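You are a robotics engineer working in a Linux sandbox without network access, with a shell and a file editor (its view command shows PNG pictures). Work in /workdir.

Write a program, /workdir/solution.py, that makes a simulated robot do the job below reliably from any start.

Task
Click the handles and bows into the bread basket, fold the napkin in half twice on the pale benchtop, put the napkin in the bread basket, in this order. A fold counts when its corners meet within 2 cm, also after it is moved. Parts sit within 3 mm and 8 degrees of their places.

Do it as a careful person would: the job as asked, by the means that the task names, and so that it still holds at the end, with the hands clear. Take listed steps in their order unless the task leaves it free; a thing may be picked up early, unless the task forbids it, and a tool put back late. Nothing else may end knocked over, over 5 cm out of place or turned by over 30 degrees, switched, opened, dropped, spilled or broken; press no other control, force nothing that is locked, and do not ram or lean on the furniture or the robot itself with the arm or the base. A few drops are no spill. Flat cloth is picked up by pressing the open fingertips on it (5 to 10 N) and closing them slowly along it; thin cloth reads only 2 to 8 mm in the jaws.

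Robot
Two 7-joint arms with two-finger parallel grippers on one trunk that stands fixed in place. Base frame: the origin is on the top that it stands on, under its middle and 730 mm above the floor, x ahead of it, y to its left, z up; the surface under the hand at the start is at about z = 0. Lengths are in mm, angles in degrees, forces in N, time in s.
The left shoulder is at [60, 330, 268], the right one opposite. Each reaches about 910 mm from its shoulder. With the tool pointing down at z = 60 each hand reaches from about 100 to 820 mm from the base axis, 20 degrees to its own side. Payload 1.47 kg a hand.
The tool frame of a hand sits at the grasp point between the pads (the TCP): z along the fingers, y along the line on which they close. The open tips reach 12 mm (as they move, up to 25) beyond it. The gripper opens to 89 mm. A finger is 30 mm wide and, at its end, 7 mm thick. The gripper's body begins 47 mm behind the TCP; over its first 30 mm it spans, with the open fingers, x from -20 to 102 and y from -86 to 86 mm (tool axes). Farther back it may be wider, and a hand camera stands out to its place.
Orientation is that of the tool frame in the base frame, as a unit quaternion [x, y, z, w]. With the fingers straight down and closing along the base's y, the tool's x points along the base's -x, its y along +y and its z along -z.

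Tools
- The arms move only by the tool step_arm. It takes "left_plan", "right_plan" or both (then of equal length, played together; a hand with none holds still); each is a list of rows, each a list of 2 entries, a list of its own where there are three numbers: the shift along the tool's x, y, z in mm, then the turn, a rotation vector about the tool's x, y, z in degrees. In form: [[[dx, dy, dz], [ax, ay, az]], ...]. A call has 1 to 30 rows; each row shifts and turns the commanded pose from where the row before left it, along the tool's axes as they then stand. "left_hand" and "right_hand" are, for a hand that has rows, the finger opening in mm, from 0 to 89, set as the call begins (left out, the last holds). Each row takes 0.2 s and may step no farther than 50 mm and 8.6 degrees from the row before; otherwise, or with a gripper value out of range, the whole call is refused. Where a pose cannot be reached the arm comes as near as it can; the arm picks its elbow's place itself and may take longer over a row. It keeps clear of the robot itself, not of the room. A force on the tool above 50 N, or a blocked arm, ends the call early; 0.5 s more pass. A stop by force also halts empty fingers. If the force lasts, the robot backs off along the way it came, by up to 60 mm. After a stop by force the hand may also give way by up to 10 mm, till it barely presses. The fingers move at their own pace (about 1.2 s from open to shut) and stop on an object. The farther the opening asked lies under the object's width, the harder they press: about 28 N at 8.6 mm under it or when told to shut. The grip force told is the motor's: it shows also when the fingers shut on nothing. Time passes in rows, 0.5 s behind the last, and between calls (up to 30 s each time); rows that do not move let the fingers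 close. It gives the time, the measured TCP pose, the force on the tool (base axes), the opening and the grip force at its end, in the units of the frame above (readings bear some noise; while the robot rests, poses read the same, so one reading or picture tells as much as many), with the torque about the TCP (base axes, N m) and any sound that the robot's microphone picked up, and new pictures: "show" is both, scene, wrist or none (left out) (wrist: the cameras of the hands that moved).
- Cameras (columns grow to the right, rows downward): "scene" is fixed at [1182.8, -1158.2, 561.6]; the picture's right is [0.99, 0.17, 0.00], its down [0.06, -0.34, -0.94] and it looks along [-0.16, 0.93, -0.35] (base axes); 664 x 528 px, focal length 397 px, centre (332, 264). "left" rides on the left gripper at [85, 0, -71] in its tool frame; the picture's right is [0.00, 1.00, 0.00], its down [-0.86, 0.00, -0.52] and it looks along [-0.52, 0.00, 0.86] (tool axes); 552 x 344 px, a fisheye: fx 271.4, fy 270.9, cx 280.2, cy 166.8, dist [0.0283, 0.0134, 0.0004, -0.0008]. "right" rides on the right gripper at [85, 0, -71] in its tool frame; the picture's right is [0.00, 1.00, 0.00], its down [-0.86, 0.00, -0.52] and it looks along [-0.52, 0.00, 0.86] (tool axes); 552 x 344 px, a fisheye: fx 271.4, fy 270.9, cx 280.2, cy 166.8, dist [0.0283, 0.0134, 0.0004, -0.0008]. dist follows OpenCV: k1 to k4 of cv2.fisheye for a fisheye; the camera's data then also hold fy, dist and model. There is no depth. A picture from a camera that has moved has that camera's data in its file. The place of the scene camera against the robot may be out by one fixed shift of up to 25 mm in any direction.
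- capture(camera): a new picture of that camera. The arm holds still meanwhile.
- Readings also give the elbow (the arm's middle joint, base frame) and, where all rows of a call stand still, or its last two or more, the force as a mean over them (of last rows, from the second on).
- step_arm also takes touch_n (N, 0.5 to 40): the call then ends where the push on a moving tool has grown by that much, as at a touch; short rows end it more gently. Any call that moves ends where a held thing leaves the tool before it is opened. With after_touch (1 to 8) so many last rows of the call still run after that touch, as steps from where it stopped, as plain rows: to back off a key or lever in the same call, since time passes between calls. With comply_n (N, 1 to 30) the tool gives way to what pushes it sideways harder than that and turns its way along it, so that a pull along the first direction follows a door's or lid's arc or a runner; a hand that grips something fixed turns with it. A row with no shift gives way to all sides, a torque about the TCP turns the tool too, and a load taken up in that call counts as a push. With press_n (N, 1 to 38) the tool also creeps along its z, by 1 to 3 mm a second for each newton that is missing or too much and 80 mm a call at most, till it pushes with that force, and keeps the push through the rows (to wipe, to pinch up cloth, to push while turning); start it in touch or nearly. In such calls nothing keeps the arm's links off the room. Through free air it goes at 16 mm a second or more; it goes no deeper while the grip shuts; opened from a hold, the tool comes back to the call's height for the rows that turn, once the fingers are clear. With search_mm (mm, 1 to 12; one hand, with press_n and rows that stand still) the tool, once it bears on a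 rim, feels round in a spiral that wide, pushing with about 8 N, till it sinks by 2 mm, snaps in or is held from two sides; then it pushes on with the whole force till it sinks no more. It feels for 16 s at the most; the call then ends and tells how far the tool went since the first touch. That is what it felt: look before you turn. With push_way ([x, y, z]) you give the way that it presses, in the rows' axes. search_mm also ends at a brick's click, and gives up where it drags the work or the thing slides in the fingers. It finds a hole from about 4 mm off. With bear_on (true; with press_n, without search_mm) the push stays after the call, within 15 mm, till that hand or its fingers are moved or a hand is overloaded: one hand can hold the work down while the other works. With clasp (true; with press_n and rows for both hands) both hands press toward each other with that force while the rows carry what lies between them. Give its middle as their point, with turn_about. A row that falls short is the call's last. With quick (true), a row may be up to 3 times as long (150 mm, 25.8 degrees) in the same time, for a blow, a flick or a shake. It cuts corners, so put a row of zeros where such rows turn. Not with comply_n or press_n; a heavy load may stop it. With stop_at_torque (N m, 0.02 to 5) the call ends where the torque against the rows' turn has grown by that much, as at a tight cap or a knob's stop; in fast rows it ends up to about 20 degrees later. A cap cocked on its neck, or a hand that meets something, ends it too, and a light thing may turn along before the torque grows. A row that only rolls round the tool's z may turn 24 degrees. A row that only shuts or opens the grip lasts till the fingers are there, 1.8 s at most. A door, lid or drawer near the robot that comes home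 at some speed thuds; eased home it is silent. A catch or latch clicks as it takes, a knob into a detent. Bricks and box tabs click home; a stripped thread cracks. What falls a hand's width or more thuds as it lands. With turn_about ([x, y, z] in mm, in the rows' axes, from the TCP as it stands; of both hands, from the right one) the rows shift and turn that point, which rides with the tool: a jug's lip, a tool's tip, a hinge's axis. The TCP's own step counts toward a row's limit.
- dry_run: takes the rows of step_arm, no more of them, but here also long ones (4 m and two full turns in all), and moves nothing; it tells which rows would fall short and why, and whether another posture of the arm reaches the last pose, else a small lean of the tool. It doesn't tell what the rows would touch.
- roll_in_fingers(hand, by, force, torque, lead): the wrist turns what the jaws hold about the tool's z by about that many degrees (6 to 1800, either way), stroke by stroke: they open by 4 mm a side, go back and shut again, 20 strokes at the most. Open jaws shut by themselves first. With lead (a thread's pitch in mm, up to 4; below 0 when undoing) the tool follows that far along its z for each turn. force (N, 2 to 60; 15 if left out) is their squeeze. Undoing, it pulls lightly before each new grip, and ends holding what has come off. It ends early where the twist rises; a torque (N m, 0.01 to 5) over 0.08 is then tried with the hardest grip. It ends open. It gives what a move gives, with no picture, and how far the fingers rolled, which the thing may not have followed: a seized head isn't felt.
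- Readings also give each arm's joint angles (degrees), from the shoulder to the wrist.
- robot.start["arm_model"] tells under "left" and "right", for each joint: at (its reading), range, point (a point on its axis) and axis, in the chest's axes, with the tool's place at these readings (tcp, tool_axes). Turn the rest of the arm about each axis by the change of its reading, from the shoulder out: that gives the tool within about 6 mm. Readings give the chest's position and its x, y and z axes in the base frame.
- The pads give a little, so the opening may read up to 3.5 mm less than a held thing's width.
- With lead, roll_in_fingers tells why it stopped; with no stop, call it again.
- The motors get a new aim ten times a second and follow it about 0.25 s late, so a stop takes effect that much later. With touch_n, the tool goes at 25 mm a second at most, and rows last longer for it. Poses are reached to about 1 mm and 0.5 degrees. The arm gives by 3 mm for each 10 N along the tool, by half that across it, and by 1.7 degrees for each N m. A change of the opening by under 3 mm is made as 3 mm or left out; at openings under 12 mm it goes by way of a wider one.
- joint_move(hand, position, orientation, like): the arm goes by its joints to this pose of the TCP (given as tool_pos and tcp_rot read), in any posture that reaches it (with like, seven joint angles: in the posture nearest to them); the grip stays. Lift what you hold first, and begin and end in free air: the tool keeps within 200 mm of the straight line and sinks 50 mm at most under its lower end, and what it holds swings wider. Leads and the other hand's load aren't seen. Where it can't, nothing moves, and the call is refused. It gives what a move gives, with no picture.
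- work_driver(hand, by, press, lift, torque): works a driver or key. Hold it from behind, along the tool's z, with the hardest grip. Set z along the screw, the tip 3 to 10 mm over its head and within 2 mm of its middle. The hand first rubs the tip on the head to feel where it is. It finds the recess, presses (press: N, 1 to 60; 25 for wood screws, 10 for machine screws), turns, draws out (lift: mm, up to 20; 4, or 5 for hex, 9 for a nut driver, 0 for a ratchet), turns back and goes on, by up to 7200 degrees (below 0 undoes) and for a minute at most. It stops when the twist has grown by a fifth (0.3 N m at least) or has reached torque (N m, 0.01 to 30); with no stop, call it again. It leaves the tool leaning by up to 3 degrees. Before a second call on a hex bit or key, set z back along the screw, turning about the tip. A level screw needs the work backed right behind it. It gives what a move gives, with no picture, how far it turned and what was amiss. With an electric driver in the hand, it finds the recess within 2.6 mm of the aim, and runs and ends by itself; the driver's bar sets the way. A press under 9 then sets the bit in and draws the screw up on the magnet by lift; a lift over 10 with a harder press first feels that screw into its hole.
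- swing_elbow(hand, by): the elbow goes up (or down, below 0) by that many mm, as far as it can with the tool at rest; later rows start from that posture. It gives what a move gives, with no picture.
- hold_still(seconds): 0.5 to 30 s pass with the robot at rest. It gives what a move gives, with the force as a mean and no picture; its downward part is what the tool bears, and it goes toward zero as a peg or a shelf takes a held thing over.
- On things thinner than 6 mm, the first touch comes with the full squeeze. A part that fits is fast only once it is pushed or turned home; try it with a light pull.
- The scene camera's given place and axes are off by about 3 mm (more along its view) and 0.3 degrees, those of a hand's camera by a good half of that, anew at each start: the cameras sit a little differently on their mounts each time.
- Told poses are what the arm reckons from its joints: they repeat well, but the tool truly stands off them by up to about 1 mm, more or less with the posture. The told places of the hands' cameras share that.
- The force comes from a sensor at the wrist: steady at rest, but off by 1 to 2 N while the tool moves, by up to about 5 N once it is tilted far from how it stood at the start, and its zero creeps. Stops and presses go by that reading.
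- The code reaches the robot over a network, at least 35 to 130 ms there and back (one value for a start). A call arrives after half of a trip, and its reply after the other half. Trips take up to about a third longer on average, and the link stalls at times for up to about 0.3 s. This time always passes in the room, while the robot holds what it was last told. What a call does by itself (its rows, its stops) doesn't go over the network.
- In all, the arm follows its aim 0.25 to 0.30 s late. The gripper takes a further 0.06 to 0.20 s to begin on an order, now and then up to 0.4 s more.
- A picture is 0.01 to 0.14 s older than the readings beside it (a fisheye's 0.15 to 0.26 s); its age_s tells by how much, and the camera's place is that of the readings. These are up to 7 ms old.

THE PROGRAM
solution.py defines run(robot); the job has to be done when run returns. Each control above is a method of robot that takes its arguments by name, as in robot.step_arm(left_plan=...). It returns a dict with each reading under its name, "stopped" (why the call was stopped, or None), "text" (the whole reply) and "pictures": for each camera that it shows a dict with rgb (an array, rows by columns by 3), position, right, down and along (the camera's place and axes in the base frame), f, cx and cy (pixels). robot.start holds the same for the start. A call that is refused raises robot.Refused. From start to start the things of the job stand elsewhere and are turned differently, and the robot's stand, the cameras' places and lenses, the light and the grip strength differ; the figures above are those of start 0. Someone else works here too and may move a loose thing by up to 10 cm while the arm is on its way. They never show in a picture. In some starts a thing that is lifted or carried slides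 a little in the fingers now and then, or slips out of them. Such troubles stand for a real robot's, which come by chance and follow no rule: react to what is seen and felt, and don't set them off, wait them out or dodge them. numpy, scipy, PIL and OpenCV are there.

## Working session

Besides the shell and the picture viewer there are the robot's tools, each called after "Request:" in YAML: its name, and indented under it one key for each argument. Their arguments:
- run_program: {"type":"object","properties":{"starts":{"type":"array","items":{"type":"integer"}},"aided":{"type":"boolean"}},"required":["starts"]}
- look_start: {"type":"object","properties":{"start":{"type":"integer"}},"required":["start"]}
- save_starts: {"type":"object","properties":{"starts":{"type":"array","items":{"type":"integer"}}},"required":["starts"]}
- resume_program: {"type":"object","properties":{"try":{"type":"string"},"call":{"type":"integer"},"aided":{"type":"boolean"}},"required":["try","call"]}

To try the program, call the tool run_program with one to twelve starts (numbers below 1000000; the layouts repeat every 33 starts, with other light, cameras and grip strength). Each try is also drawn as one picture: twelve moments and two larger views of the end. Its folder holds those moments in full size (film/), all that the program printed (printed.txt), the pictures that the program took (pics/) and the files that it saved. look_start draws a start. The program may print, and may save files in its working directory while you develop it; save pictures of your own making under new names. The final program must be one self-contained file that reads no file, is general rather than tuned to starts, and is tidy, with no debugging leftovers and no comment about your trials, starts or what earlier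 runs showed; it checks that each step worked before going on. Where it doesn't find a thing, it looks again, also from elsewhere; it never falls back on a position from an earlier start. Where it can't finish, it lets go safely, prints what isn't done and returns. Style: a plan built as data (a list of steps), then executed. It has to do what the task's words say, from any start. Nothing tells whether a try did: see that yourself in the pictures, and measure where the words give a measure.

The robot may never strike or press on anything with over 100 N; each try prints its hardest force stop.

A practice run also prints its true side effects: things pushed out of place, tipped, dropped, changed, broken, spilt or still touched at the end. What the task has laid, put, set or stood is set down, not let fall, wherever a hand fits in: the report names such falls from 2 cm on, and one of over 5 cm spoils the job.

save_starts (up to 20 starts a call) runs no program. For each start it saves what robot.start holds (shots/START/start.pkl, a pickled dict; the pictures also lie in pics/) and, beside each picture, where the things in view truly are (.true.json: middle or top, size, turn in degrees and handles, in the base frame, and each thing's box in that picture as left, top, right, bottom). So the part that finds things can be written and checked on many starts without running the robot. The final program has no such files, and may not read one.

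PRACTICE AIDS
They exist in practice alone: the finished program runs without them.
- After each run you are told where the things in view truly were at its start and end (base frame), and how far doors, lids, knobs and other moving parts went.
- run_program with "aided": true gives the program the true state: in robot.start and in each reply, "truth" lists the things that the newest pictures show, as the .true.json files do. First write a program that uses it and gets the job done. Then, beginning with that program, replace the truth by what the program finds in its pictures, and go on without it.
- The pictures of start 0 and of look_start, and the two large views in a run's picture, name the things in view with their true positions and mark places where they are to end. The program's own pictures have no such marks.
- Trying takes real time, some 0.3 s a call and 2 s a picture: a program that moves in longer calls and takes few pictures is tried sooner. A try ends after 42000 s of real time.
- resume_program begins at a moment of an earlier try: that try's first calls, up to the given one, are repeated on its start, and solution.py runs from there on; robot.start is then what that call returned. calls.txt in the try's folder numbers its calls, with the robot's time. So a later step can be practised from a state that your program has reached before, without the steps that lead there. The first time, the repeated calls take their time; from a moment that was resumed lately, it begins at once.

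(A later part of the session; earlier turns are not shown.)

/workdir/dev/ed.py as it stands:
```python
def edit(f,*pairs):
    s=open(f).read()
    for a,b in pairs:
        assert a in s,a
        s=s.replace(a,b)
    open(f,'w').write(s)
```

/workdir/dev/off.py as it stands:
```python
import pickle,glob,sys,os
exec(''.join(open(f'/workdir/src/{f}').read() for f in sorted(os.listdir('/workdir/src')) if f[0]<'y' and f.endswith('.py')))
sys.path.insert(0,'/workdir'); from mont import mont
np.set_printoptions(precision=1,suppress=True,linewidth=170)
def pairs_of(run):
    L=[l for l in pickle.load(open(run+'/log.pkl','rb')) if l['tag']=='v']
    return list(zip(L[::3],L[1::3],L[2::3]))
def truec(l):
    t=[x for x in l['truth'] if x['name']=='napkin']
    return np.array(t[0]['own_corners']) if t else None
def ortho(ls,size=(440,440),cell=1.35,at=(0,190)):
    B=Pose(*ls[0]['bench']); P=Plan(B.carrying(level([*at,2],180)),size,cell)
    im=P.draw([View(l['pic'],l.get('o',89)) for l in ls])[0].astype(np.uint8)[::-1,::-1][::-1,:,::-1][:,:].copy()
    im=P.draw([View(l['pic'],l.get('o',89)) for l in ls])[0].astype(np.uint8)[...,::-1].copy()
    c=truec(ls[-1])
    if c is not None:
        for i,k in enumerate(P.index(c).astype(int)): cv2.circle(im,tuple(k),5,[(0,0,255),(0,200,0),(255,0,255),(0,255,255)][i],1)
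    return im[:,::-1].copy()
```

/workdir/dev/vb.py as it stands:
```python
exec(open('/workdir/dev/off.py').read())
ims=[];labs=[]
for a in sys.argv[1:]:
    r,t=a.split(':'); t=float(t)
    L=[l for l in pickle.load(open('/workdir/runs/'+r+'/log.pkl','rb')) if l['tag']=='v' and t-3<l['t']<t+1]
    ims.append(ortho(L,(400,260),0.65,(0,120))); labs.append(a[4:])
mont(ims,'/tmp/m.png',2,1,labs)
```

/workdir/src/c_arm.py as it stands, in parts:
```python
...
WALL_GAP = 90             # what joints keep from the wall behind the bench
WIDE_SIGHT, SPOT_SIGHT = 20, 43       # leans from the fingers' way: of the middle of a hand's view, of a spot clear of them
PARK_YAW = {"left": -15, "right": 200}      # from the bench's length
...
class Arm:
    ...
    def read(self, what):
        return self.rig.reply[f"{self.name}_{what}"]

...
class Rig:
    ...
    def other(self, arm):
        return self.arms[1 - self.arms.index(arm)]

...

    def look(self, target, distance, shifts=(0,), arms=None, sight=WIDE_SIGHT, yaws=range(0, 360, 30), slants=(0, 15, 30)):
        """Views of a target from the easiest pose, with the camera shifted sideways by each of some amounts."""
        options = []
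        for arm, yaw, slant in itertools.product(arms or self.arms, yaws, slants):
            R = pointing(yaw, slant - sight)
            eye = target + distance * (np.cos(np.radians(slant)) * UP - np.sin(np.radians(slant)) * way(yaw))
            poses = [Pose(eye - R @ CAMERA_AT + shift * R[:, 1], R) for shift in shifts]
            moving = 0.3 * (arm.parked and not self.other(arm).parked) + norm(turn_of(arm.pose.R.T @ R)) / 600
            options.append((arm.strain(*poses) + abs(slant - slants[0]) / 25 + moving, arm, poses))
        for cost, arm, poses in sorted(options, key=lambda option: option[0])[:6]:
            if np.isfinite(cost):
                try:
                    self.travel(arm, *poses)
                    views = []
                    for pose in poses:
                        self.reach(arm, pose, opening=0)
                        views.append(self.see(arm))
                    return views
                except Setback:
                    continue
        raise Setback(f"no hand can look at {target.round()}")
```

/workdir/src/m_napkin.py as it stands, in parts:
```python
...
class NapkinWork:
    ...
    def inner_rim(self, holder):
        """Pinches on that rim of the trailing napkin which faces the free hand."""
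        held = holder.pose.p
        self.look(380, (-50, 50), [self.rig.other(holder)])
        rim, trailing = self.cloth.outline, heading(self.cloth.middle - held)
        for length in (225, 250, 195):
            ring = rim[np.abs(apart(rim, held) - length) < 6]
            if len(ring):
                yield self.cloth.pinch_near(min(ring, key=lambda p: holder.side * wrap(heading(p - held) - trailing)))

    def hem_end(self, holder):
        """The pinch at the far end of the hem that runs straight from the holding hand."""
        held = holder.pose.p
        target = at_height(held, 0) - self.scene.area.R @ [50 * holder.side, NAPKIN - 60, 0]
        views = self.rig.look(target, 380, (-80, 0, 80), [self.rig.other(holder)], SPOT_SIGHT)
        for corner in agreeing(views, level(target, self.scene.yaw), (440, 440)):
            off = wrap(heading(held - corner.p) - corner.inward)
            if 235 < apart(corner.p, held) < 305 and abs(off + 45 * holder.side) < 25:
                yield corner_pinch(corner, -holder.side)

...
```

View /tmp/m.png

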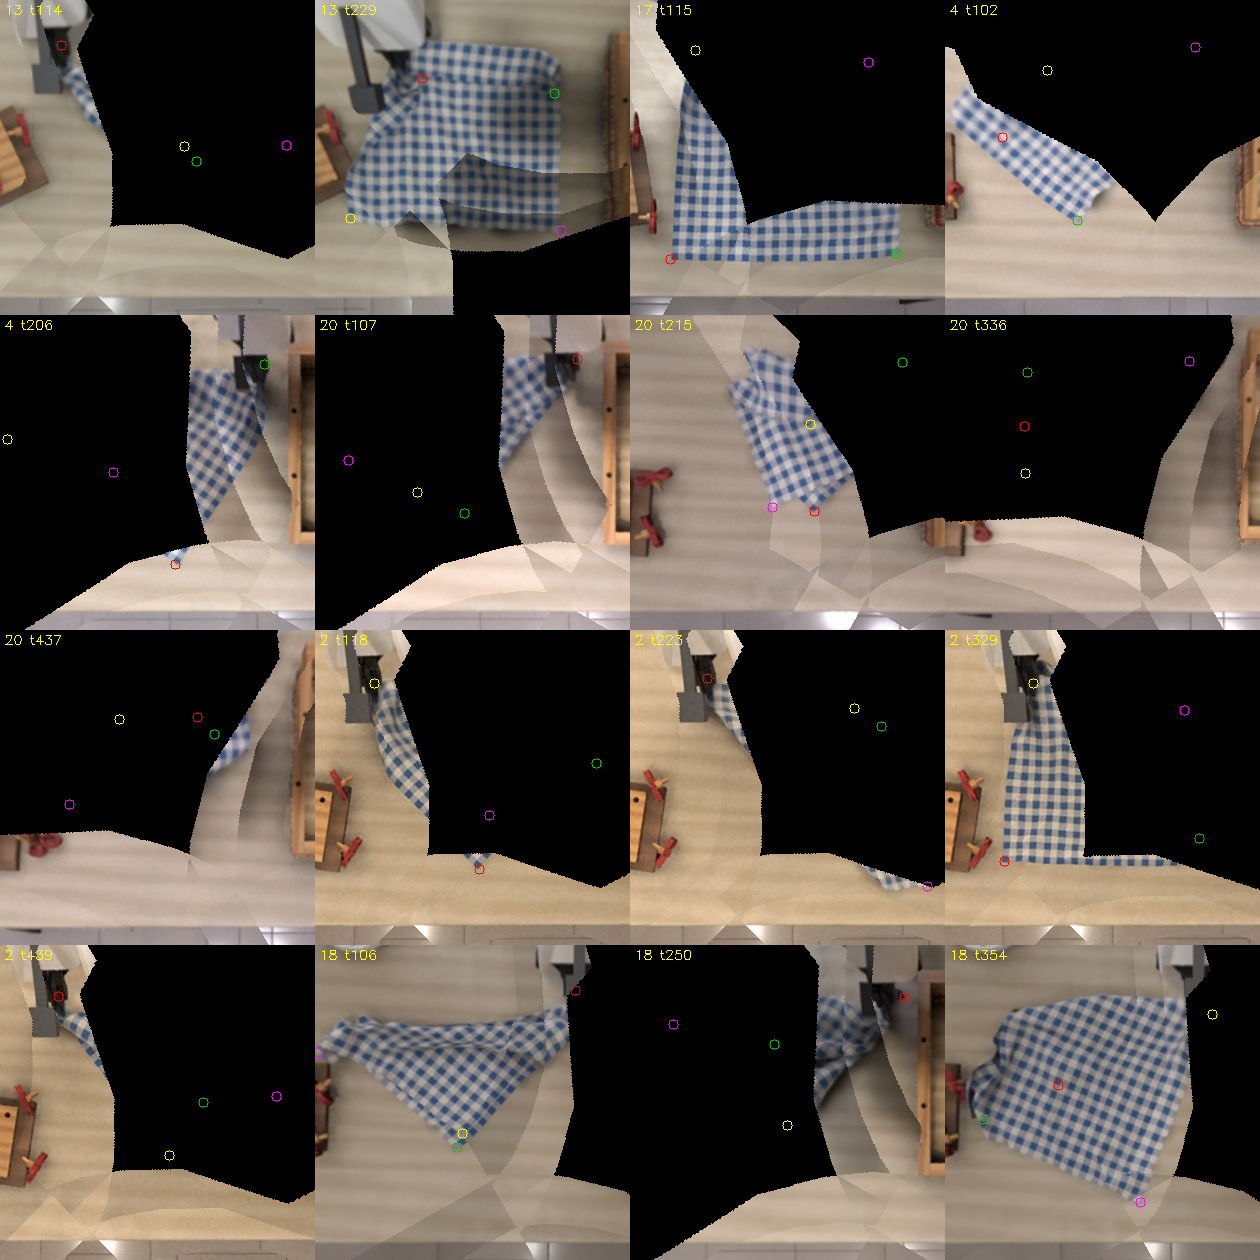

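```bash
cd /workdir && for s in 2 4 13 14 18 20 7; do echo "== $s"; grep -v "no way" runs/041_start$s/log.txt | awk '/done: spread/{exit} {print}' | head -14 | cut -c1-105 | grep -v "pair span"; done
```

```text
== 2
  NAP t21 [[-122,225,1],[-91,294,1],[52,484,1],[-128,379,1]] d[76,312,154,237,93,208] area 0.31 rect [126
   seen [('c2:3', 0.987), ('c3:3', 0.984), ('c0:2', 0.925)]
   pinch r c3:29 [-102.  392.] 1.9
  NAP t71 [[-14,117,1],[13,66,1],[2,206,1],[-101,337,1]] d[59,90,236,140,295,167] area 0.48 rect [169. 32
   pinch l c0:33 [ 16. 131.] 1.9
   hang span 285 [0, 90] [1.9, 1.9]
   seen []
setback (spread the napkin): no second corner lies ready
  NAP t135 [[-68,34,1],[185,145,42],[83,274,2],[-182,323,1]] d[279,284,311,169,409,270] area 0.87 rect [3
   seen [('c3:7', 0.973), ('c0:2', 0.972)]
   pinch l c0:30 [-53.  60.] 1.9
   pinch r c3:23 [-159.  320.] 1.9
   hang span 288 [0, -180] [1.9, 1.9]
== 4
  NAP t12 [[-99,200,1],[-84,259,1],[73,439,1],[-67,358,7]] d[61,294,161,239,101,162] area 0.26 rect [ 97.
   seen [('c2:4', 0.981), ('c2:114', 0.952), ('c0:3', 0.898), ('c2:70', 0.888)]
   pinch l c2:33 [ 40. 440.] 2.0
  NAP t64 [[-104,36,3],[49,180,1],[97,340,26],[-8,199,17]] d[210,365,190,169,62,176] area 0.40 rect [146.
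   pinch r c3:67 [-11. 132.] 2.4
   hang span 259 [90, 180] [2.4, 2.4]
   seen []
setback (spread the napkin): no second corner lies ready
  NAP t124 [[-152,291,1],[-28,92,1],[148,338,1],[-83,188,1]] d[234,304,124,302,111,275] area 0.52 rect [3
   seen [('c1:3', 0.977)]
   pinch l c1:27 [-25. 118.] 2.0
  NAP t174 [[27,179,1],[95,337,27],[-17,234,1],[-28,28,10]] d[174,70,161,154,333,206] area 0.48 rect [173
   pinch r c0:56 [-29. 170.] 2.0
   hang span 252 [90, 0] [2.0, 2.0]
== 13
  NAP t12 [[-81,207,1],[-77,278,1],[66,479,1],[-81,370,1]] d[71,310,163,247,92,184] area 0.28 rect [108. 
   seen [('c2:3', 0.986), ('c3:6', 0.917), ('c0:3', 0.901)]
   pinch r c3:24 [-60. 380.] 2.4
  NAP t68 [[-17,123,21],[40,77,3],[54,204,1],[-115,339,1]] d[76,110,238,128,305,216] area 0.40 rect [153.
   pinch l c2:31 [ 30. 185.] 1.9
   hang span 221 [0, 90] [1.9, 2.4]
   seen []
setback (spread the napkin): no second corner lies ready
  NAP t132 [[-23,53,2],[118,196,2],[88,185,1],[-138,333,1]] d[201,173,303,32,290,270] area 0.68 rect [283
   seen [('c0:4', 0.98), ('c3:2', 0.946)]
   pinch l c0:26 [-8. 75.] 1.9
   pinch r c3:29 [-109.  326.] 1.6
   hang span 281 [0, -180] [1.9, 1.6]
== 14
  NAP t12 [[-13,257,9],[-10,322,1],[153,498,1],[-27,419,1]] d[66,293,163,240,98,197] area 0.32 rect [135.
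   seen [('c2:1', 0.988), ('c3:4', 0.972), ('c0:2', 0.893)]
   bad pinch 0.0
   pinch l c1:56 [ 45. 313.] 1.7
  NAP t80 [[133,246,18],[32,140,25],[29,84,1],[-41,213,1]] d[147,193,178,61,106,147] area 0.30 rect [219.
   pinch r c1:34 [ 56. 116.] 2.5
   hang span 299 [90, 0] [1.7, 2.5]
   seen [('c3:5', 0.979)]
   pinch r c3:26 [ 72. 109.] 2.0
   hang span 258 [0, 0] [1.7, 2.0]
setback (spread the napkin): the hands do not hold the two ends of a hem
  NAP t177 [[147,257,6],[107,144,1],[-96,44,1],[-135,295,3]] d[120,323,285,226,285,254] area 0.62 rect [2
   seen [('c2:1', 0.98), ('c0:73', 0.869)]
   pinch l c0:42 [114. 283.] 2.8
== 18
  NAP t12 [[-65,268,1],[-51,322,1],[77,538,1],[-38,403,9]] d[56,305,138,251,82,178] area 0.27 rect [103. 
   seen [('c2:5', 0.983), ('c0:5', 0.867)]
   pinch l c0:26 [-41. 278.] 2.8
  NAP t61 [[97,352,36],[17,274,1],[-44,140,8],[35,234,1]] d[117,256,138,147,44,123] area 0.29 rect [117. 
   pinch r c2:34 [-12. 130.] 2.5
   hang span 300 [90, 90] [2.5, 2.5]
   seen [('c1:8', 0.941), ('c2:93', 0.857), ('c0:64', 0.834)]
   pinch r c1:22 [  4. 131.] 2.5
   hang span 290 [0, 0] [2.5, 2.5]
setback (spread the napkin): the hands do not hold the two ends of a hem
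  NAP t154 [[125,258,20],[-162,282,2],[-118,35,2],[133,127,2]] d[289,330,132,251,333,267] area 0.80 rect 
   seen [('c2:6', 0.959), ('c3:41', 0.929), ('c1:16', 0.908)]
   pinch l c3:11 [136. 116.] 1.5
  NAP t196 [[1,168,2],[-53,30,23],[43,211,1],[132,326,7]] d[150,60,205,206,349,146] area 0.50 rect [343. 
== 20
  NAP t12 [[-103,150,1],[-61,217,1],[104,410,1],[-68,336,1]] d[79,332,189,254,119,187] area 0.31 rect [11
   seen [('c0:2', 0.938), ('c3:2', 0.929)]
   pinch l c0:29 [-78. 166.] 1.6
  NAP t61 [[85,339,29],[-25,248,3],[-104,106,2],[6,197,1]] d[145,301,165,162,60,143] area 0.35 rect [123.
   pinch r c3:48 [-23. 158.] 2.5
   hang span 235 [90, 180] [1.9, 2.5]
   seen []
setback (spread the napkin): no second corner lies ready
  NAP t122 [[117,343,1],[-73,158,1],[-216,185,12],[-63,110,3]] d[265,369,294,146,49,171] area 0.49 rect [
   seen [('c3:2', 0.976)]
   pinch l c1:26 [-57. 137.] 1.9
  NAP t164 [[4,201,1],[-5,56,1],[5,240,1],[95,342,29]] d[145,39,170,184,304,139] area 0.47 rect [162. 339
   pinch r c0:63 [ 13. 138.] 1.6
   hang span 228 [90, 0] [1.9, 1.6]
== 7
  NAP t12 [[-57,152,3],[-22,211,1],[134,401,1],[-13,305,1]] d[69,315,160,246,94,176] area 0.28 rect [ 99.
   seen [('c3:4', 0.965), ('c2:3', 0.932), ('c0:3', 0.893)]
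   pinch r c3:27 [ 13. 312.] 2.5
  NAP t61 [[-97,121,4],[-14,184,2],[45,226,1],[-93,346,2]] d[104,177,225,73,180,182] area 0.24 rect [149.
   pinch l c1:11 [-21. 176.] 2.1
   hang span 220 [90, 90] [2.1, 2.5]
   seen [('c0:3', 0.976), ('c3:67', 0.954)]
setback (spread the napkin): no second corner lies ready
  NAP t119 [[-72,78,3],[80,286,1],[-1,169,1],[-138,347,1]] d[258,116,277,142,226,224] area 0.50 rect [254
   seen [('c0:4', 0.972), ('c3:2', 0.97)]
   pinch r c3:29 [-112.  335.] 2.1
  NAP t169 [[-55,223,1],[62,92,3],[16,186,1],[-93,341,1]] d[175,80,124,105,293,189] area 0.38 rect [155. 
   pinch l c2:25 [ 34. 170.] 2.1
   hang span 257 [0, 90] [2.1, 2.1]
```

```bash
cd /workdir; python3 - <<'E'
exec(open('/workdir/dev/ed.py').read())
edit('src/c_arm.py',("WIDE_SIGHT, SPOT_SIGHT = 20, 43       # leans from the fingers' way: of the middle of a hand's view, of a spot clear of them","SIGHT = 18                # how far the middle of a hand's clear view leans from the fingers' way"),("sight=WIDE_SIGHT, ",""),("slant - sight)","slant - SIGHT)"))
edit('src/m_napkin.py',(", [self.rig.other(holder)], SPOT_SIGHT)",", [self.rig.other(holder)])"))
E
awk '$2>204 && $2<226' runs/057_start17/calls.txt | tr '\n' ';'; python3 dev/vb.py 057_start17:207 057_start17:247 057_start4:360 057_start4:401 057_start13:395 057_start13:438 057_start20:645 057_start20:685; python3 -c "
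import cv2; a=cv2.imread('/tmp/m.png'); cv2.imwrite('/tmp/m.png',cv2.resize(a,None,fx=0.75,fy=0.75,interpolation=cv2.INTER_AREA))"
```

```text
112 204.9 s step_arm;113 205.0 s capture;114 206.8 s step_arm;115 206.9 s capture;116 211.5 s joint_move;117 211.6 s dry_run;118 213.2 s step_arm;119 215.8 s step_arm;120 217.0 s step_arm;121 222.8 s step_arm;122 223.8 s step_arm;
```

View /tmp/m.png

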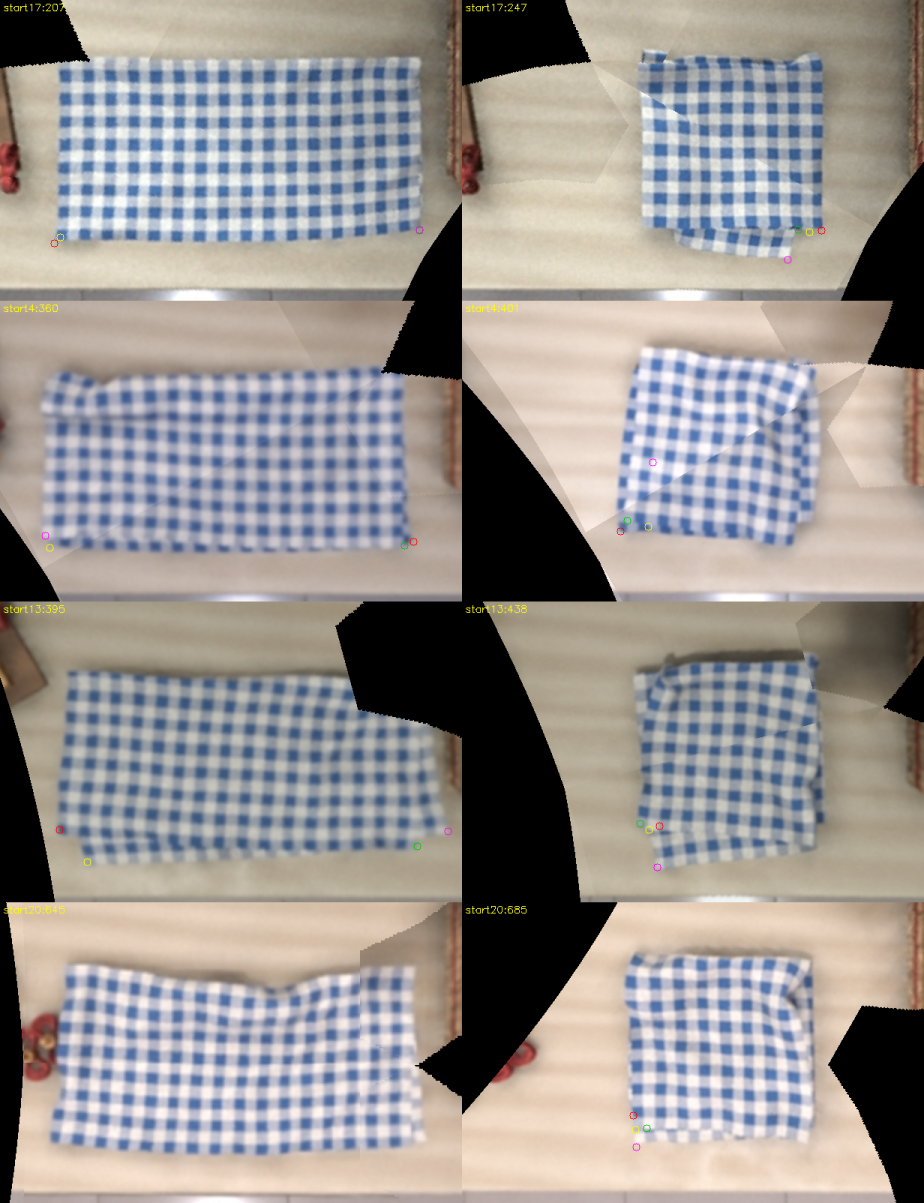

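```bash
cd /workdir && wc -l src/*.py dev/*.py | tail -80 && cat src/m_napkin.py
```

```text
    13 src/a_head.py
    98 src/b_geom.py
   336 src/c_arm.py
    97 src/d_view.py
   129 src/e_napsee.py
   369 src/m_napkin.py
    42 src/x_steps.py
    29 dev/c1.py
    24 dev/c2.py
    23 dev/c3.py
    49 dev/cl.py
    70 dev/dbg.py
    20 dev/e1.py
    21 dev/e2.py
    14 dev/e3.py
    15 dev/e4.py
    20 dev/e5.py
    23 dev/e6.py
     6 dev/ed.py
    14 dev/f1.py
    20 dev/f2.py
    10 dev/f3.py
    15 dev/f4.py
    13 dev/f5.py
    32 dev/g1.py
     5 dev/g2.py
    28 dev/g3.py
     8 dev/g4.py
    21 dev/h1.py
    14 dev/h2.py
     5 dev/h3.py
    10 dev/h4.py
    17 dev/h5.py
    18 dev/h6.py
    31 dev/h7.py
     5 dev/h8.py
    24 dev/hx.py
    96 dev/kin.py
    81 dev/lib0.py
    29 dev/m1.py
    29 dev/m2.py
    28 dev/m3.py
    34 dev/mk_mock.py
    37 dev/mock.py
    23 dev/nlog.py
    18 dev/off.py
   372 dev/old_napkin.py
   331 dev/old_napkin2.py
   369 dev/old_napkin3.py
   379 dev/old_napkin4.py
    33 dev/ts.py
    12 dev/va.py
     7 dev/vb.py
     8 dev/vc.py
    17 dev/vh.py
     5 dev/vz.py
  3596 total
# ---------------------------------------------------------------- handling the napkin

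NARROW_PINCH = 32         # takes the top layer
WIDE_PINCH = 58           # takes all layers
PLEAT = 1.3, 13           # what the jaws read on a proper pleat, at least and at most
EMPTY = 0.6               # jaws that read less hold nothing
INSET = 16                # of a pinch at a corner: from one hem ...
LIP = 25                  # ... and from the hem that its ridge runs along
HEM_AT = 35               # how far from the bench's edge the front hem comes to lie
# Ways of the hands, as depths from the bench's edge and heights. Drawn over the edge, a hem can't tuck under.
LAYING_OUT = [(130, 300), (70, 380), (-25, 350), (-25, 265), (90, 225), (240, 125), (287, 50)]
DRAWN_OUT = (323, 38)
FOLDING = [(90, 200), (-25, 195), (-25, 132), (45, 118), (155, 48), (180, 36)]
OVER_THE_RIM = [(-160, 215), (-160, 150), (-90, 135), (-10, 105), (35, 55), (52, 40)]     # from the basket's middle


class Pinch(NamedTuple):
    p: np.ndarray
    ridge: float          # heading of the pleat, with the bulk of the cloth to its left; it forms best along the weave
    width: float = NARROW_PINCH
    side: int = 0         # the side of the hand that it is meant for, if any

    def poses(self):
        return [Pose(at_height(self.p, tip_depth(self.width)), pointing(self.ridge + flip)) for flip in (0, 180)]


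def corner_pinch(corner, side):
    """The pinch at a corner with its ridge along the left (1) or the right (-1) hem."""
    along, inward = corner.inward + 45 * side, corner.inward - 45 * side
    return Pinch(corner.p + INSET * way(along) + LIP * way(inward), inward - 90, side=side)


def tilted(pose, vector):
    """The pose turned about the shut fingertips."""
    tip = pose.to_base([0, 0, tip_depth(0)])
    return Pose(tip + turn(vector) @ (pose.p - tip), turn(vector) @ pose.R)


class Hold(NamedTuple):
    """How the napkin hangs between both hands."""
    facings: dict         # of the hands' cameras, from the bench's length
    span: float
    frame: Pose           # the hands keep to either side of its y axis


class NapkinWork:
    """Spreads the napkin, folds it twice and lays it in the basket."""

    def __init__(self, scene):
        self.scene, self.rig = scene, scene.rig
        self.left, self.right = self.rig.arms
        self.cloth = self.hems = None

    # ---- looking

    def look(self, distance=430, shifts=(-110, 0, 110), arms=None):
        """Finds the napkin as it lies now; gives the views."""
        for farther in (0, 40, 90):
            target = at_height(self.scene.napkin_at, 0)
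            views = self.rig.look(target, distance + farther, shifts, arms)
            self.cloth = Cloth(views, level(target, self.scene.yaw))
            self.scene.napkin_at = self.cloth.middle
            if self.cloth.whole or arms:
                break
        return views

    def inner_rim(self, holder):
        """Pinches on that rim of the trailing napkin which faces the free hand."""
        held = holder.pose.p
        self.look(380, (-50, 50), [self.rig.other(holder)])
        rim, trailing = self.cloth.outline, heading(self.cloth.middle - held)
        for length in (225, 250, 195):
            ring = rim[np.abs(apart(rim, held) - length) < 6]
            if len(ring):
                yield self.cloth.pinch_near(min(ring, key=lambda p: holder.side * wrap(heading(p - held) - trailing)))

    def hem_end(self, holder):
        """The pinch at the far end of the hem that runs straight from the holding hand."""
        held = holder.pose.p
        target = at_height(held, 0) - self.scene.area.R @ [50 * holder.side, NAPKIN - 60, 0]
        views = self.rig.look(target, 380, (-80, 0, 80), [self.rig.other(holder)])
        for corner in agreeing(views, level(target, self.scene.yaw), (440, 440)):
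            off = wrap(heading(held - corner.p) - corner.inward)
            if 235 < apart(corner.p, held) < 305 and abs(off + 45 * holder.side) < 25:
                yield corner_pinch(corner, -holder.side)

    # ---- pinching

    def pinch(self, arm, pose, width):
        """Presses the open fingertips on the cloth and shuts them."""
        rig = self.rig
        for wider in (0, 8, 16):
            rig.reach(arm, pose.shifted(40 * UP), opening=width + wider)
            rig.glide(arm, pose.shifted(-8 * UP), stride=5, touch_n=4)
            rig.wait(arm, 3, press_n=8)
            rig.wait(arm, 2, opening=0, press_n=8)
            rig.glide(arm, arm.pose.shifted(8 * UP))
            if PLEAT[0] <= arm.opening < PLEAT[1]:
                return
            self.let_go([arm], width, rise=20)
        raise Setback("the fingers did not get hold of the napkin")

    def carry(self, paths, stride=22, **options):
        stopped = self.rig.glide_all(paths, stride=stride, **options)
        if min(arm.opening for arm in paths) < EMPTY:
            raise Setback("the napkin has left the fingers")
        if stopped and "touch_n" not in options:
            raise Setback(f"the napkin could not be carried: {stopped}")

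    def let_go(self, arms, opening=34, rise=70, **options):
        for _ in range(3):
            self.rig.play({arm: [STILL] * 2 for arm in arms}, opening=opening, **options)
            if min(arm.opening for arm in arms) > opening - 6:
                break
            self.rig.glide_all({arm: [arm.pose.shifted(8 * UP)] for arm in arms})
        self.rig.glide_all({arm: [arm.pose.shifted(rise * UP)] for arm in arms}, stride=20)

    def holding(self):
        return [arm for arm in self.rig.arms if EMPTY < arm.opening < 15]

    def put_down(self):
        """Lays whatever hangs from the fingers on the bench and lets go."""
        area = self.scene.area
        self.left.stays = self.right.stays = False
        holding = self.holding()
        if holding and max(arm.pose.p[2] for arm in holding) > 75:
            if len(holding) == 1:
                self.rig.park(self.rig.other(holding[0]))
            middle = np.mean([arm.pose.p for arm in holding], 0)
            shift = at_height(area.to_base([0, 230, 0]) - middle, 0)
            self.rig.glide_all({arm: [arm.pose.lifted_to(max(middle[2], 240)), arm.pose.shifted(shift / 2).lifted_to(220),
                                      arm.pose.shifted(shift).lifted_to(50)] for arm in holding}, stride=22)
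            self.scene.napkin_at = area.to_base([0, 160, 0])
        if holding:
            self.let_go(holding)

    def fits(self, poses, opening, margin=5):
        return all(room(pose, opening, self.scene.boxes) > margin for pose in poses)

    # ---- with one hand

    def take_single(self, pinches, route):
        """Takes the napkin at the handiest of some pinches, given with their costs; route yields ways on, with theirs."""
        def ways(pinch):
            for arm, pose in itertools.product(self.rig.arms, pinch.poses()):
                if pinch.side in (0, arm.side) and self.fits([pose], pinch.width) and np.isfinite(arm.strain(pose)):
                    yield from cheapest((cost + arm.strain(pose.lifted_to(LOW_TRAVEL_Z), pose, *onward), (arm, pinch, pose, onward))
                                        for cost, onward in route(arm, pinch, pose) if self.fits(between(pose, *onward), 30))[:1]

        for arm, pinch, pose, onward in best_first(pinches, ways):
            if self.rig.try_travel(arm, pose, *onward):
                self.pinch(arm, pose, pinch.width)
                return arm, onward
        raise Setback("no hand can take the napkin where it lies")

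    def lane(self, holder, facing):
        """The line along which a hand is to lay a hem for the other hand to take up its end, and the cost of that."""
        area, options = self.scene.area, []
        for cost, aside in enumerate(holder.side * np.array([110, 70, 30])):
            grips = {holder: self.track(holder, facing + 90 * holder.side, aside, [DRAWN_OUT]),
                     self.rig.other(holder): Pinch(area.to_base([aside, HEM_AT + INSET, 0]), self.scene.yaw + 90).poses()}
            ways = self.ways_abreast(grips, LAYING_OUT[::2], area, {holder: facing})
            options.append((min([12] + [way[0] for way in ways]) + cost, aside))
        return min(options)

    def trail(self, corners):
        """Lifts the napkin by a corner and trails it over the bench: the hem square to the pleat comes to lie straight."""
        area, cloth = self.scene.area, self.cloth
        pinches = [(150 * max(0, 0.98 - corner.score), corner_pinch(corner, side)) for corner in corners[:3] for side in (1, -1)]
        rim = cloth.outline[area.to_own(cloth.outline)[:, 1] > 10][::15]
        tips = rim[np.argsort(-apart(rim, cloth.middle))]
        pinches += [(25 + 2 * rank, cloth.pinch_near(p)) for rank, p in enumerate(tips[::max(1, len(tips) // 10)])]
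        lanes = {(arm, facing): self.lane(arm, facing) for arm in self.rig.arms for facing in (0, 180)}

        def route(arm, pinch, pose):
            yaw = heading(-pose.R[:, 0])
            facing = round(yaw - pinch.ridge) % 360
            cost, aside = lanes[arm, facing]
            top = min((area.to_base([aside - across * arm.side, 70, 400]) for across in (170, 130, 90)),
                      key=lambda p: arm.strain(arm.easiest(p, heading(arm.base - p))) // 3)
            later = self.track(arm, facing + 90 * arm.side, aside, LAYING_OUT[::2]) + self.track(arm, facing, aside, LAYING_OUT[:1])
            for more, slant in enumerate((150, 130, 110)):
                short = wrap(self.scene.yaw + slant * arm.side - pinch.ridge)
                for twist in (short, short - 360 * np.sign(short)):
                    rising = [arm.easiest(top, yaw + twist * part) for part in (0.1, 0.55, 1)]
                    end = self.track(arm, facing + slant * arm.side, aside, [DRAWN_OUT])
                    yield cost + more + (twist / 150) ** 2, [pose.lifted_to(150), *rising, *end, *later]

        arm, onward = self.take_single(pinches, route)
        self.carry({arm: onward[:5]}, stride=26)
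        self.scene.napkin_at = (onward[3].p + onward[4].p) / 2
        facing = round(heading(-onward[-1].R[:, 0]) - self.scene.yaw) % 360
        return arm, facing, lanes[arm, facing][1]

    # ---- with both hands

    def track(self, arm, facing, aside, stops, frame=None):
        """A hand's poses through some depths and heights over the work area, leant to and fro as eases the arm."""
        frame, poses = frame or self.scene.area, []
        for depth, z in stops:
            pose = frame.carrying(Pose(np.array([aside, depth, z]), pointing(facing)))
            leant = {lean: tilted(pose, lean * frame.R[:, 0]) for lean in (range(-45, 46, 15) if z > 40 else [0])}
            pose = leant[min(leant, key=lambda lean: arm.strain(leant[lean]) + (lean / 28) ** 2)]
            while not self.fits([pose], 36):
                pose = pose.shifted(8 * UP)
            poses.append(pose)
        return poses

    def abreast(self, hold, stops):
        return {arm: self.track(arm, hold.facings[arm], arm.side * hold.span / 2, stops, hold.frame) for arm in self.rig.arms}

    def ways_abreast(self, grips, stops, frame, facings):
        """Yields the costs, paths and holds with which both hands can go from some grips through some stops."""
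        arms = self.rig.arms
        for poses in itertools.product(*(grips[arm] for arm in arms)):
            line, middle = poses[0].p - poses[1].p, (poses[0].p + poses[1].p) / 2
            twist, span = wrap(self.scene.yaw - heading(line)), norm(line[:2])
            if abs(twist) > 135 or not self.fits(poses, NARROW_PINCH):
                continue
            grip, halfway = dict(zip(arms, poses)), turn([0, 0, twist / 2])
            centre = at_height((middle + frame.to_base([0, stops[0][0], 0])) / 2, 0)
            nearest = {arm: 90 * round(wrap(heading(-grip[arm].R[:, 0]) + twist - self.scene.yaw) / 90) for arm in arms}
            hold = Hold({**nearest, **facings}, span, frame)
            paths = self.abreast(hold, stops)
            for arm, pose in grip.items():
                paths[arm][:0] = pose, pose.lifted_to(LOW_TRAVEL_Z), Pose(centre + halfway @ at_height(pose.p - middle, 200), halfway @ pose.R)
            yield self.rig.strain(paths), paths, hold

    def take_pair(self, choices, stops, frame=None, facings=None):
        """Takes the napkin with both hands and lifts it. Each choice gives the free hands' pinches; facings is for a holding hand."""
        rig, facings, ways = self.rig, facings or {}, []
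        for pinches in choices:
            grips = {arm: pinches[arm].poses() if arm in pinches else [arm.pose] for arm in rig.arms}
            self.left.stays = self.right.stays = False
            ways += [(*way, pinches) for way in self.ways_abreast(grips, stops, frame or self.scene.area, facings) if way[0] < 25]
        for _, paths, hold, pinches in cheapest(ways)[:6]:
            self.left.stays, self.right.stays = self.left in facings, self.right in facings
            order = sorted(pinches, key=lambda arm: arm.parked)
            for arm in order:
                grip = paths[arm][0]
                if not any(rig.try_travel(arm, grip.shifted(aside * arm.side * way(self.scene.yaw)).lifted_to(110), grip,
                                          onward=paths[arm]) for aside in (0, 70, 140)):
                    break
                self.pinch(arm, grip, pinches[arm].width)
                arm.stays = True
            else:
                self.left.stays = self.right.stays = False
                self.carry({arm: path[1:4] for arm, path in paths.items()}, stride=20)
                return hold
            if arm is not order[0]:
                break
        raise Setback("the two hands do not get at the napkin")

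    def hang(self, choices, frame=None, facings=None):
        """Hangs the napkin taut between both hands and draws it onto the bench."""
        hold = self.take_pair(choices, LAYING_OUT, frame, facings)
        self.carry(self.abreast(hold._replace(span=NAPKIN), LAYING_OUT[:1]), stride=5, touch_n=4)
        self.carry(self.abreast(hold._replace(span=apart(self.left.pose.p, self.right.pose.p) - 6), LAYING_OUT[1:]))
        self.scene.napkin_at = hold.frame.to_base([0, HEM_AT + NAPKIN / 2, 0])

    # ---- steps

    def open_out(self, corners):
        """Takes a corner, lays one of its hems straight and hangs the napkin from that."""
        area = self.scene.area
        holder, facing, aside = self.trail(corners)
        helper, holder.stays = self.rig.other(holder), True
        lane = area.shifted((aside - 110 * holder.side) * area.R[:, 0])
        self.hang([{helper: pinch} for pinch in self.inner_rim(holder)], lane, {holder: facing + 90 * holder.side})
        self.let_go([helper], 45)
        self.carry({holder: self.track(holder, facing + 90 * holder.side, area.to_own(holder.pose.p)[0], [DRAWN_OUT])}, stride=15)
        holder.stays = True
        self.hang([{helper: pinch} for pinch in self.hem_end(holder)], area, {holder: facing})

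    def spread(self):
        """Opens the napkin out, round after round, till a half of it lies flat."""
        for _ in range(4):
            corners = agreeing(self.look(), self.cloth.plan.frame)
            self.hems = [hem for hem in flat_halves(self.cloth, corners)]
            if self.hems:
                return
            ends = [{self.left: corner_pinch(a, side), self.right: corner_pinch(b, -side)}
                    for hem in straight_hems(self.cloth, corners) for side, (a, b) in ((1, hem), (-1, hem[::-1]))]
            try:
                try:
                    self.hang(ends)
                except Setback:
                    if self.holding():
                        raise
                    self.open_out(corners)
            except Setback as setback:
                print(f"  while spreading: {setback}")
            self.put_down()

    def check_spread(self):
        if not self.hems:
            raise Setback("the napkin would not open out")

    def fold_once(self):
        """Lifts the napkin by the ends of a centre line, so that its halves fall together, and lays it on its side."""
        lines = [[Pinch(hem.to_base([side * (NAPKIN / 2 - 22), NAPKIN / 2, 0]), heading(hem.R[:, 0])) for side in (1, -1)]
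                 for hem in self.hems]
        hold = self.take_pair([dict(zip(self.rig.arms, ends)) for line in lines for ends in (line, line[::-1])], FOLDING)
        self.lay(self.abreast(hold, FOLDING), 3)

    def fold_again(self):
        """The same with one hand, across the middle of the strip."""
        def route(arm, pinch, pose):
            for facing, (cost, aside) in itertools.product((0, 180), enumerate((30, -20, 80))):
                yield cost / 2, [pose.lifted_to(FOLDING[0][1])] + self.track(arm, facing, aside, FOLDING)

        strip, _ = self.cloth.rectangle(self.scene.yaw)
        arm, onward = self.take_single([(0, Pinch(strip.p, heading(strip.R[:, 1]), WIDE_PINCH))], route)
        self.lay({arm: onward}, 4)

    def put_in_basket(self):
        """Takes the folded napkin by its last fold and draws it into the basket over the front rim."""
        square, size = self.cloth.rectangle(self.scene.yaw + 90)
        basket = self.scene.basket.carrying(level([0, 0, 0], 90))

        def route(arm, pinch, pose):
            R = turn([0, 0, wrap(heading(basket.R[:, 0]) - heading(square.R[:, 0]))]) @ pose.R
            yield 0, [pose.lifted_to(190)] + [Pose(basket.to_base([x, 0, z]) - 15 * R[:, 0], R) for x, z in OVER_THE_RIM]

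        pinch = Pinch(square.to_base([size[0] / 2 - 27, 0, 0]), heading(square.R[:, 1]), WIDE_PINCH)
        arm, onward = self.take_single([(0, pinch)], route)
        self.lay({arm: onward}, 3)

    def lay(self, paths, pause):
        """Carries the hanging napkin along some paths, lets it come to rest after some of their poses, and lets go."""
        self.carry({arm: path[:pause] for arm, path in paths.items()}, stride=15)
        self.rig.play({arm: [STILL] * 3 for arm in paths})
        self.carry({arm: path[pause:] for arm, path in paths.items()}, stride=15)
        self.scene.napkin_at = np.mean([arm.pose.p for arm in paths], 0) - 55 * way(self.scene.yaw + 90)
        self.let_go(list(paths))

    def check_shape(self, length, width, yaw):
        """Makes sure that the napkin lies as a full rectangle of this size."""
        self.look(330, (-60, 60))
        _, size = self.cloth.rectangle(yaw)
        if np.abs(size - 6 - [length, width]).max() > 15 or self.cloth.area < 0.9 * size.prod():
            raise Setback(f"the napkin measures {size.round()} and is not folded square")

    def check_in_basket(self):
        self.check_shape(NAPKIN / 2, NAPKIN / 2, heading(self.scene.basket.R[:, 0]))
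        if self.scene.basket_gap(self.cloth.outline).max() > -10:
            raise Setback("the napkin is not well inside the basket")


def straight_hems(cloth, corners):
    """The left and the right corner, as seen from the bulk of the cloth, of each hem that lies straight."""
    for left, right in itertools.permutations(corners, 2):
        along = heading(left.p - right.p)
        if (left.parity != right.parity and abs(apart(left.p, right.p) - NAPKIN + 4) < 16 and min(left.score, right.score) > 0.93
                and max(abs(wrap(left.inward - along - 135)), abs(wrap(right.inward - along - 45))) < 20
                and apart(np.linspace(left.p, right.p, 20)[:, None], cloth.outline).min(1).max() < 25):
            yield left, right


def flat_halves(cloth, corners):
    """The frames of those hems behind which a good half of the napkin lies flat and whole."""
    for left, right in straight_hems(cloth, corners):
        hem = level((left.p + right.p) / 2, heading(left.p - right.p))
        rim = hem.to_base([(side * NAPKIN / 2, depth, 0) for side in (1, -1) for depth in range(0, 220, 20)]
                          + [(x, 0, 0) for x in range(-120, 121, 40)])
        if cloth.area > 0.8 * NAPKIN ** 2 and apart(rim[:, None], cloth.outline).min(1).max() < 18:
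            yield hem
```

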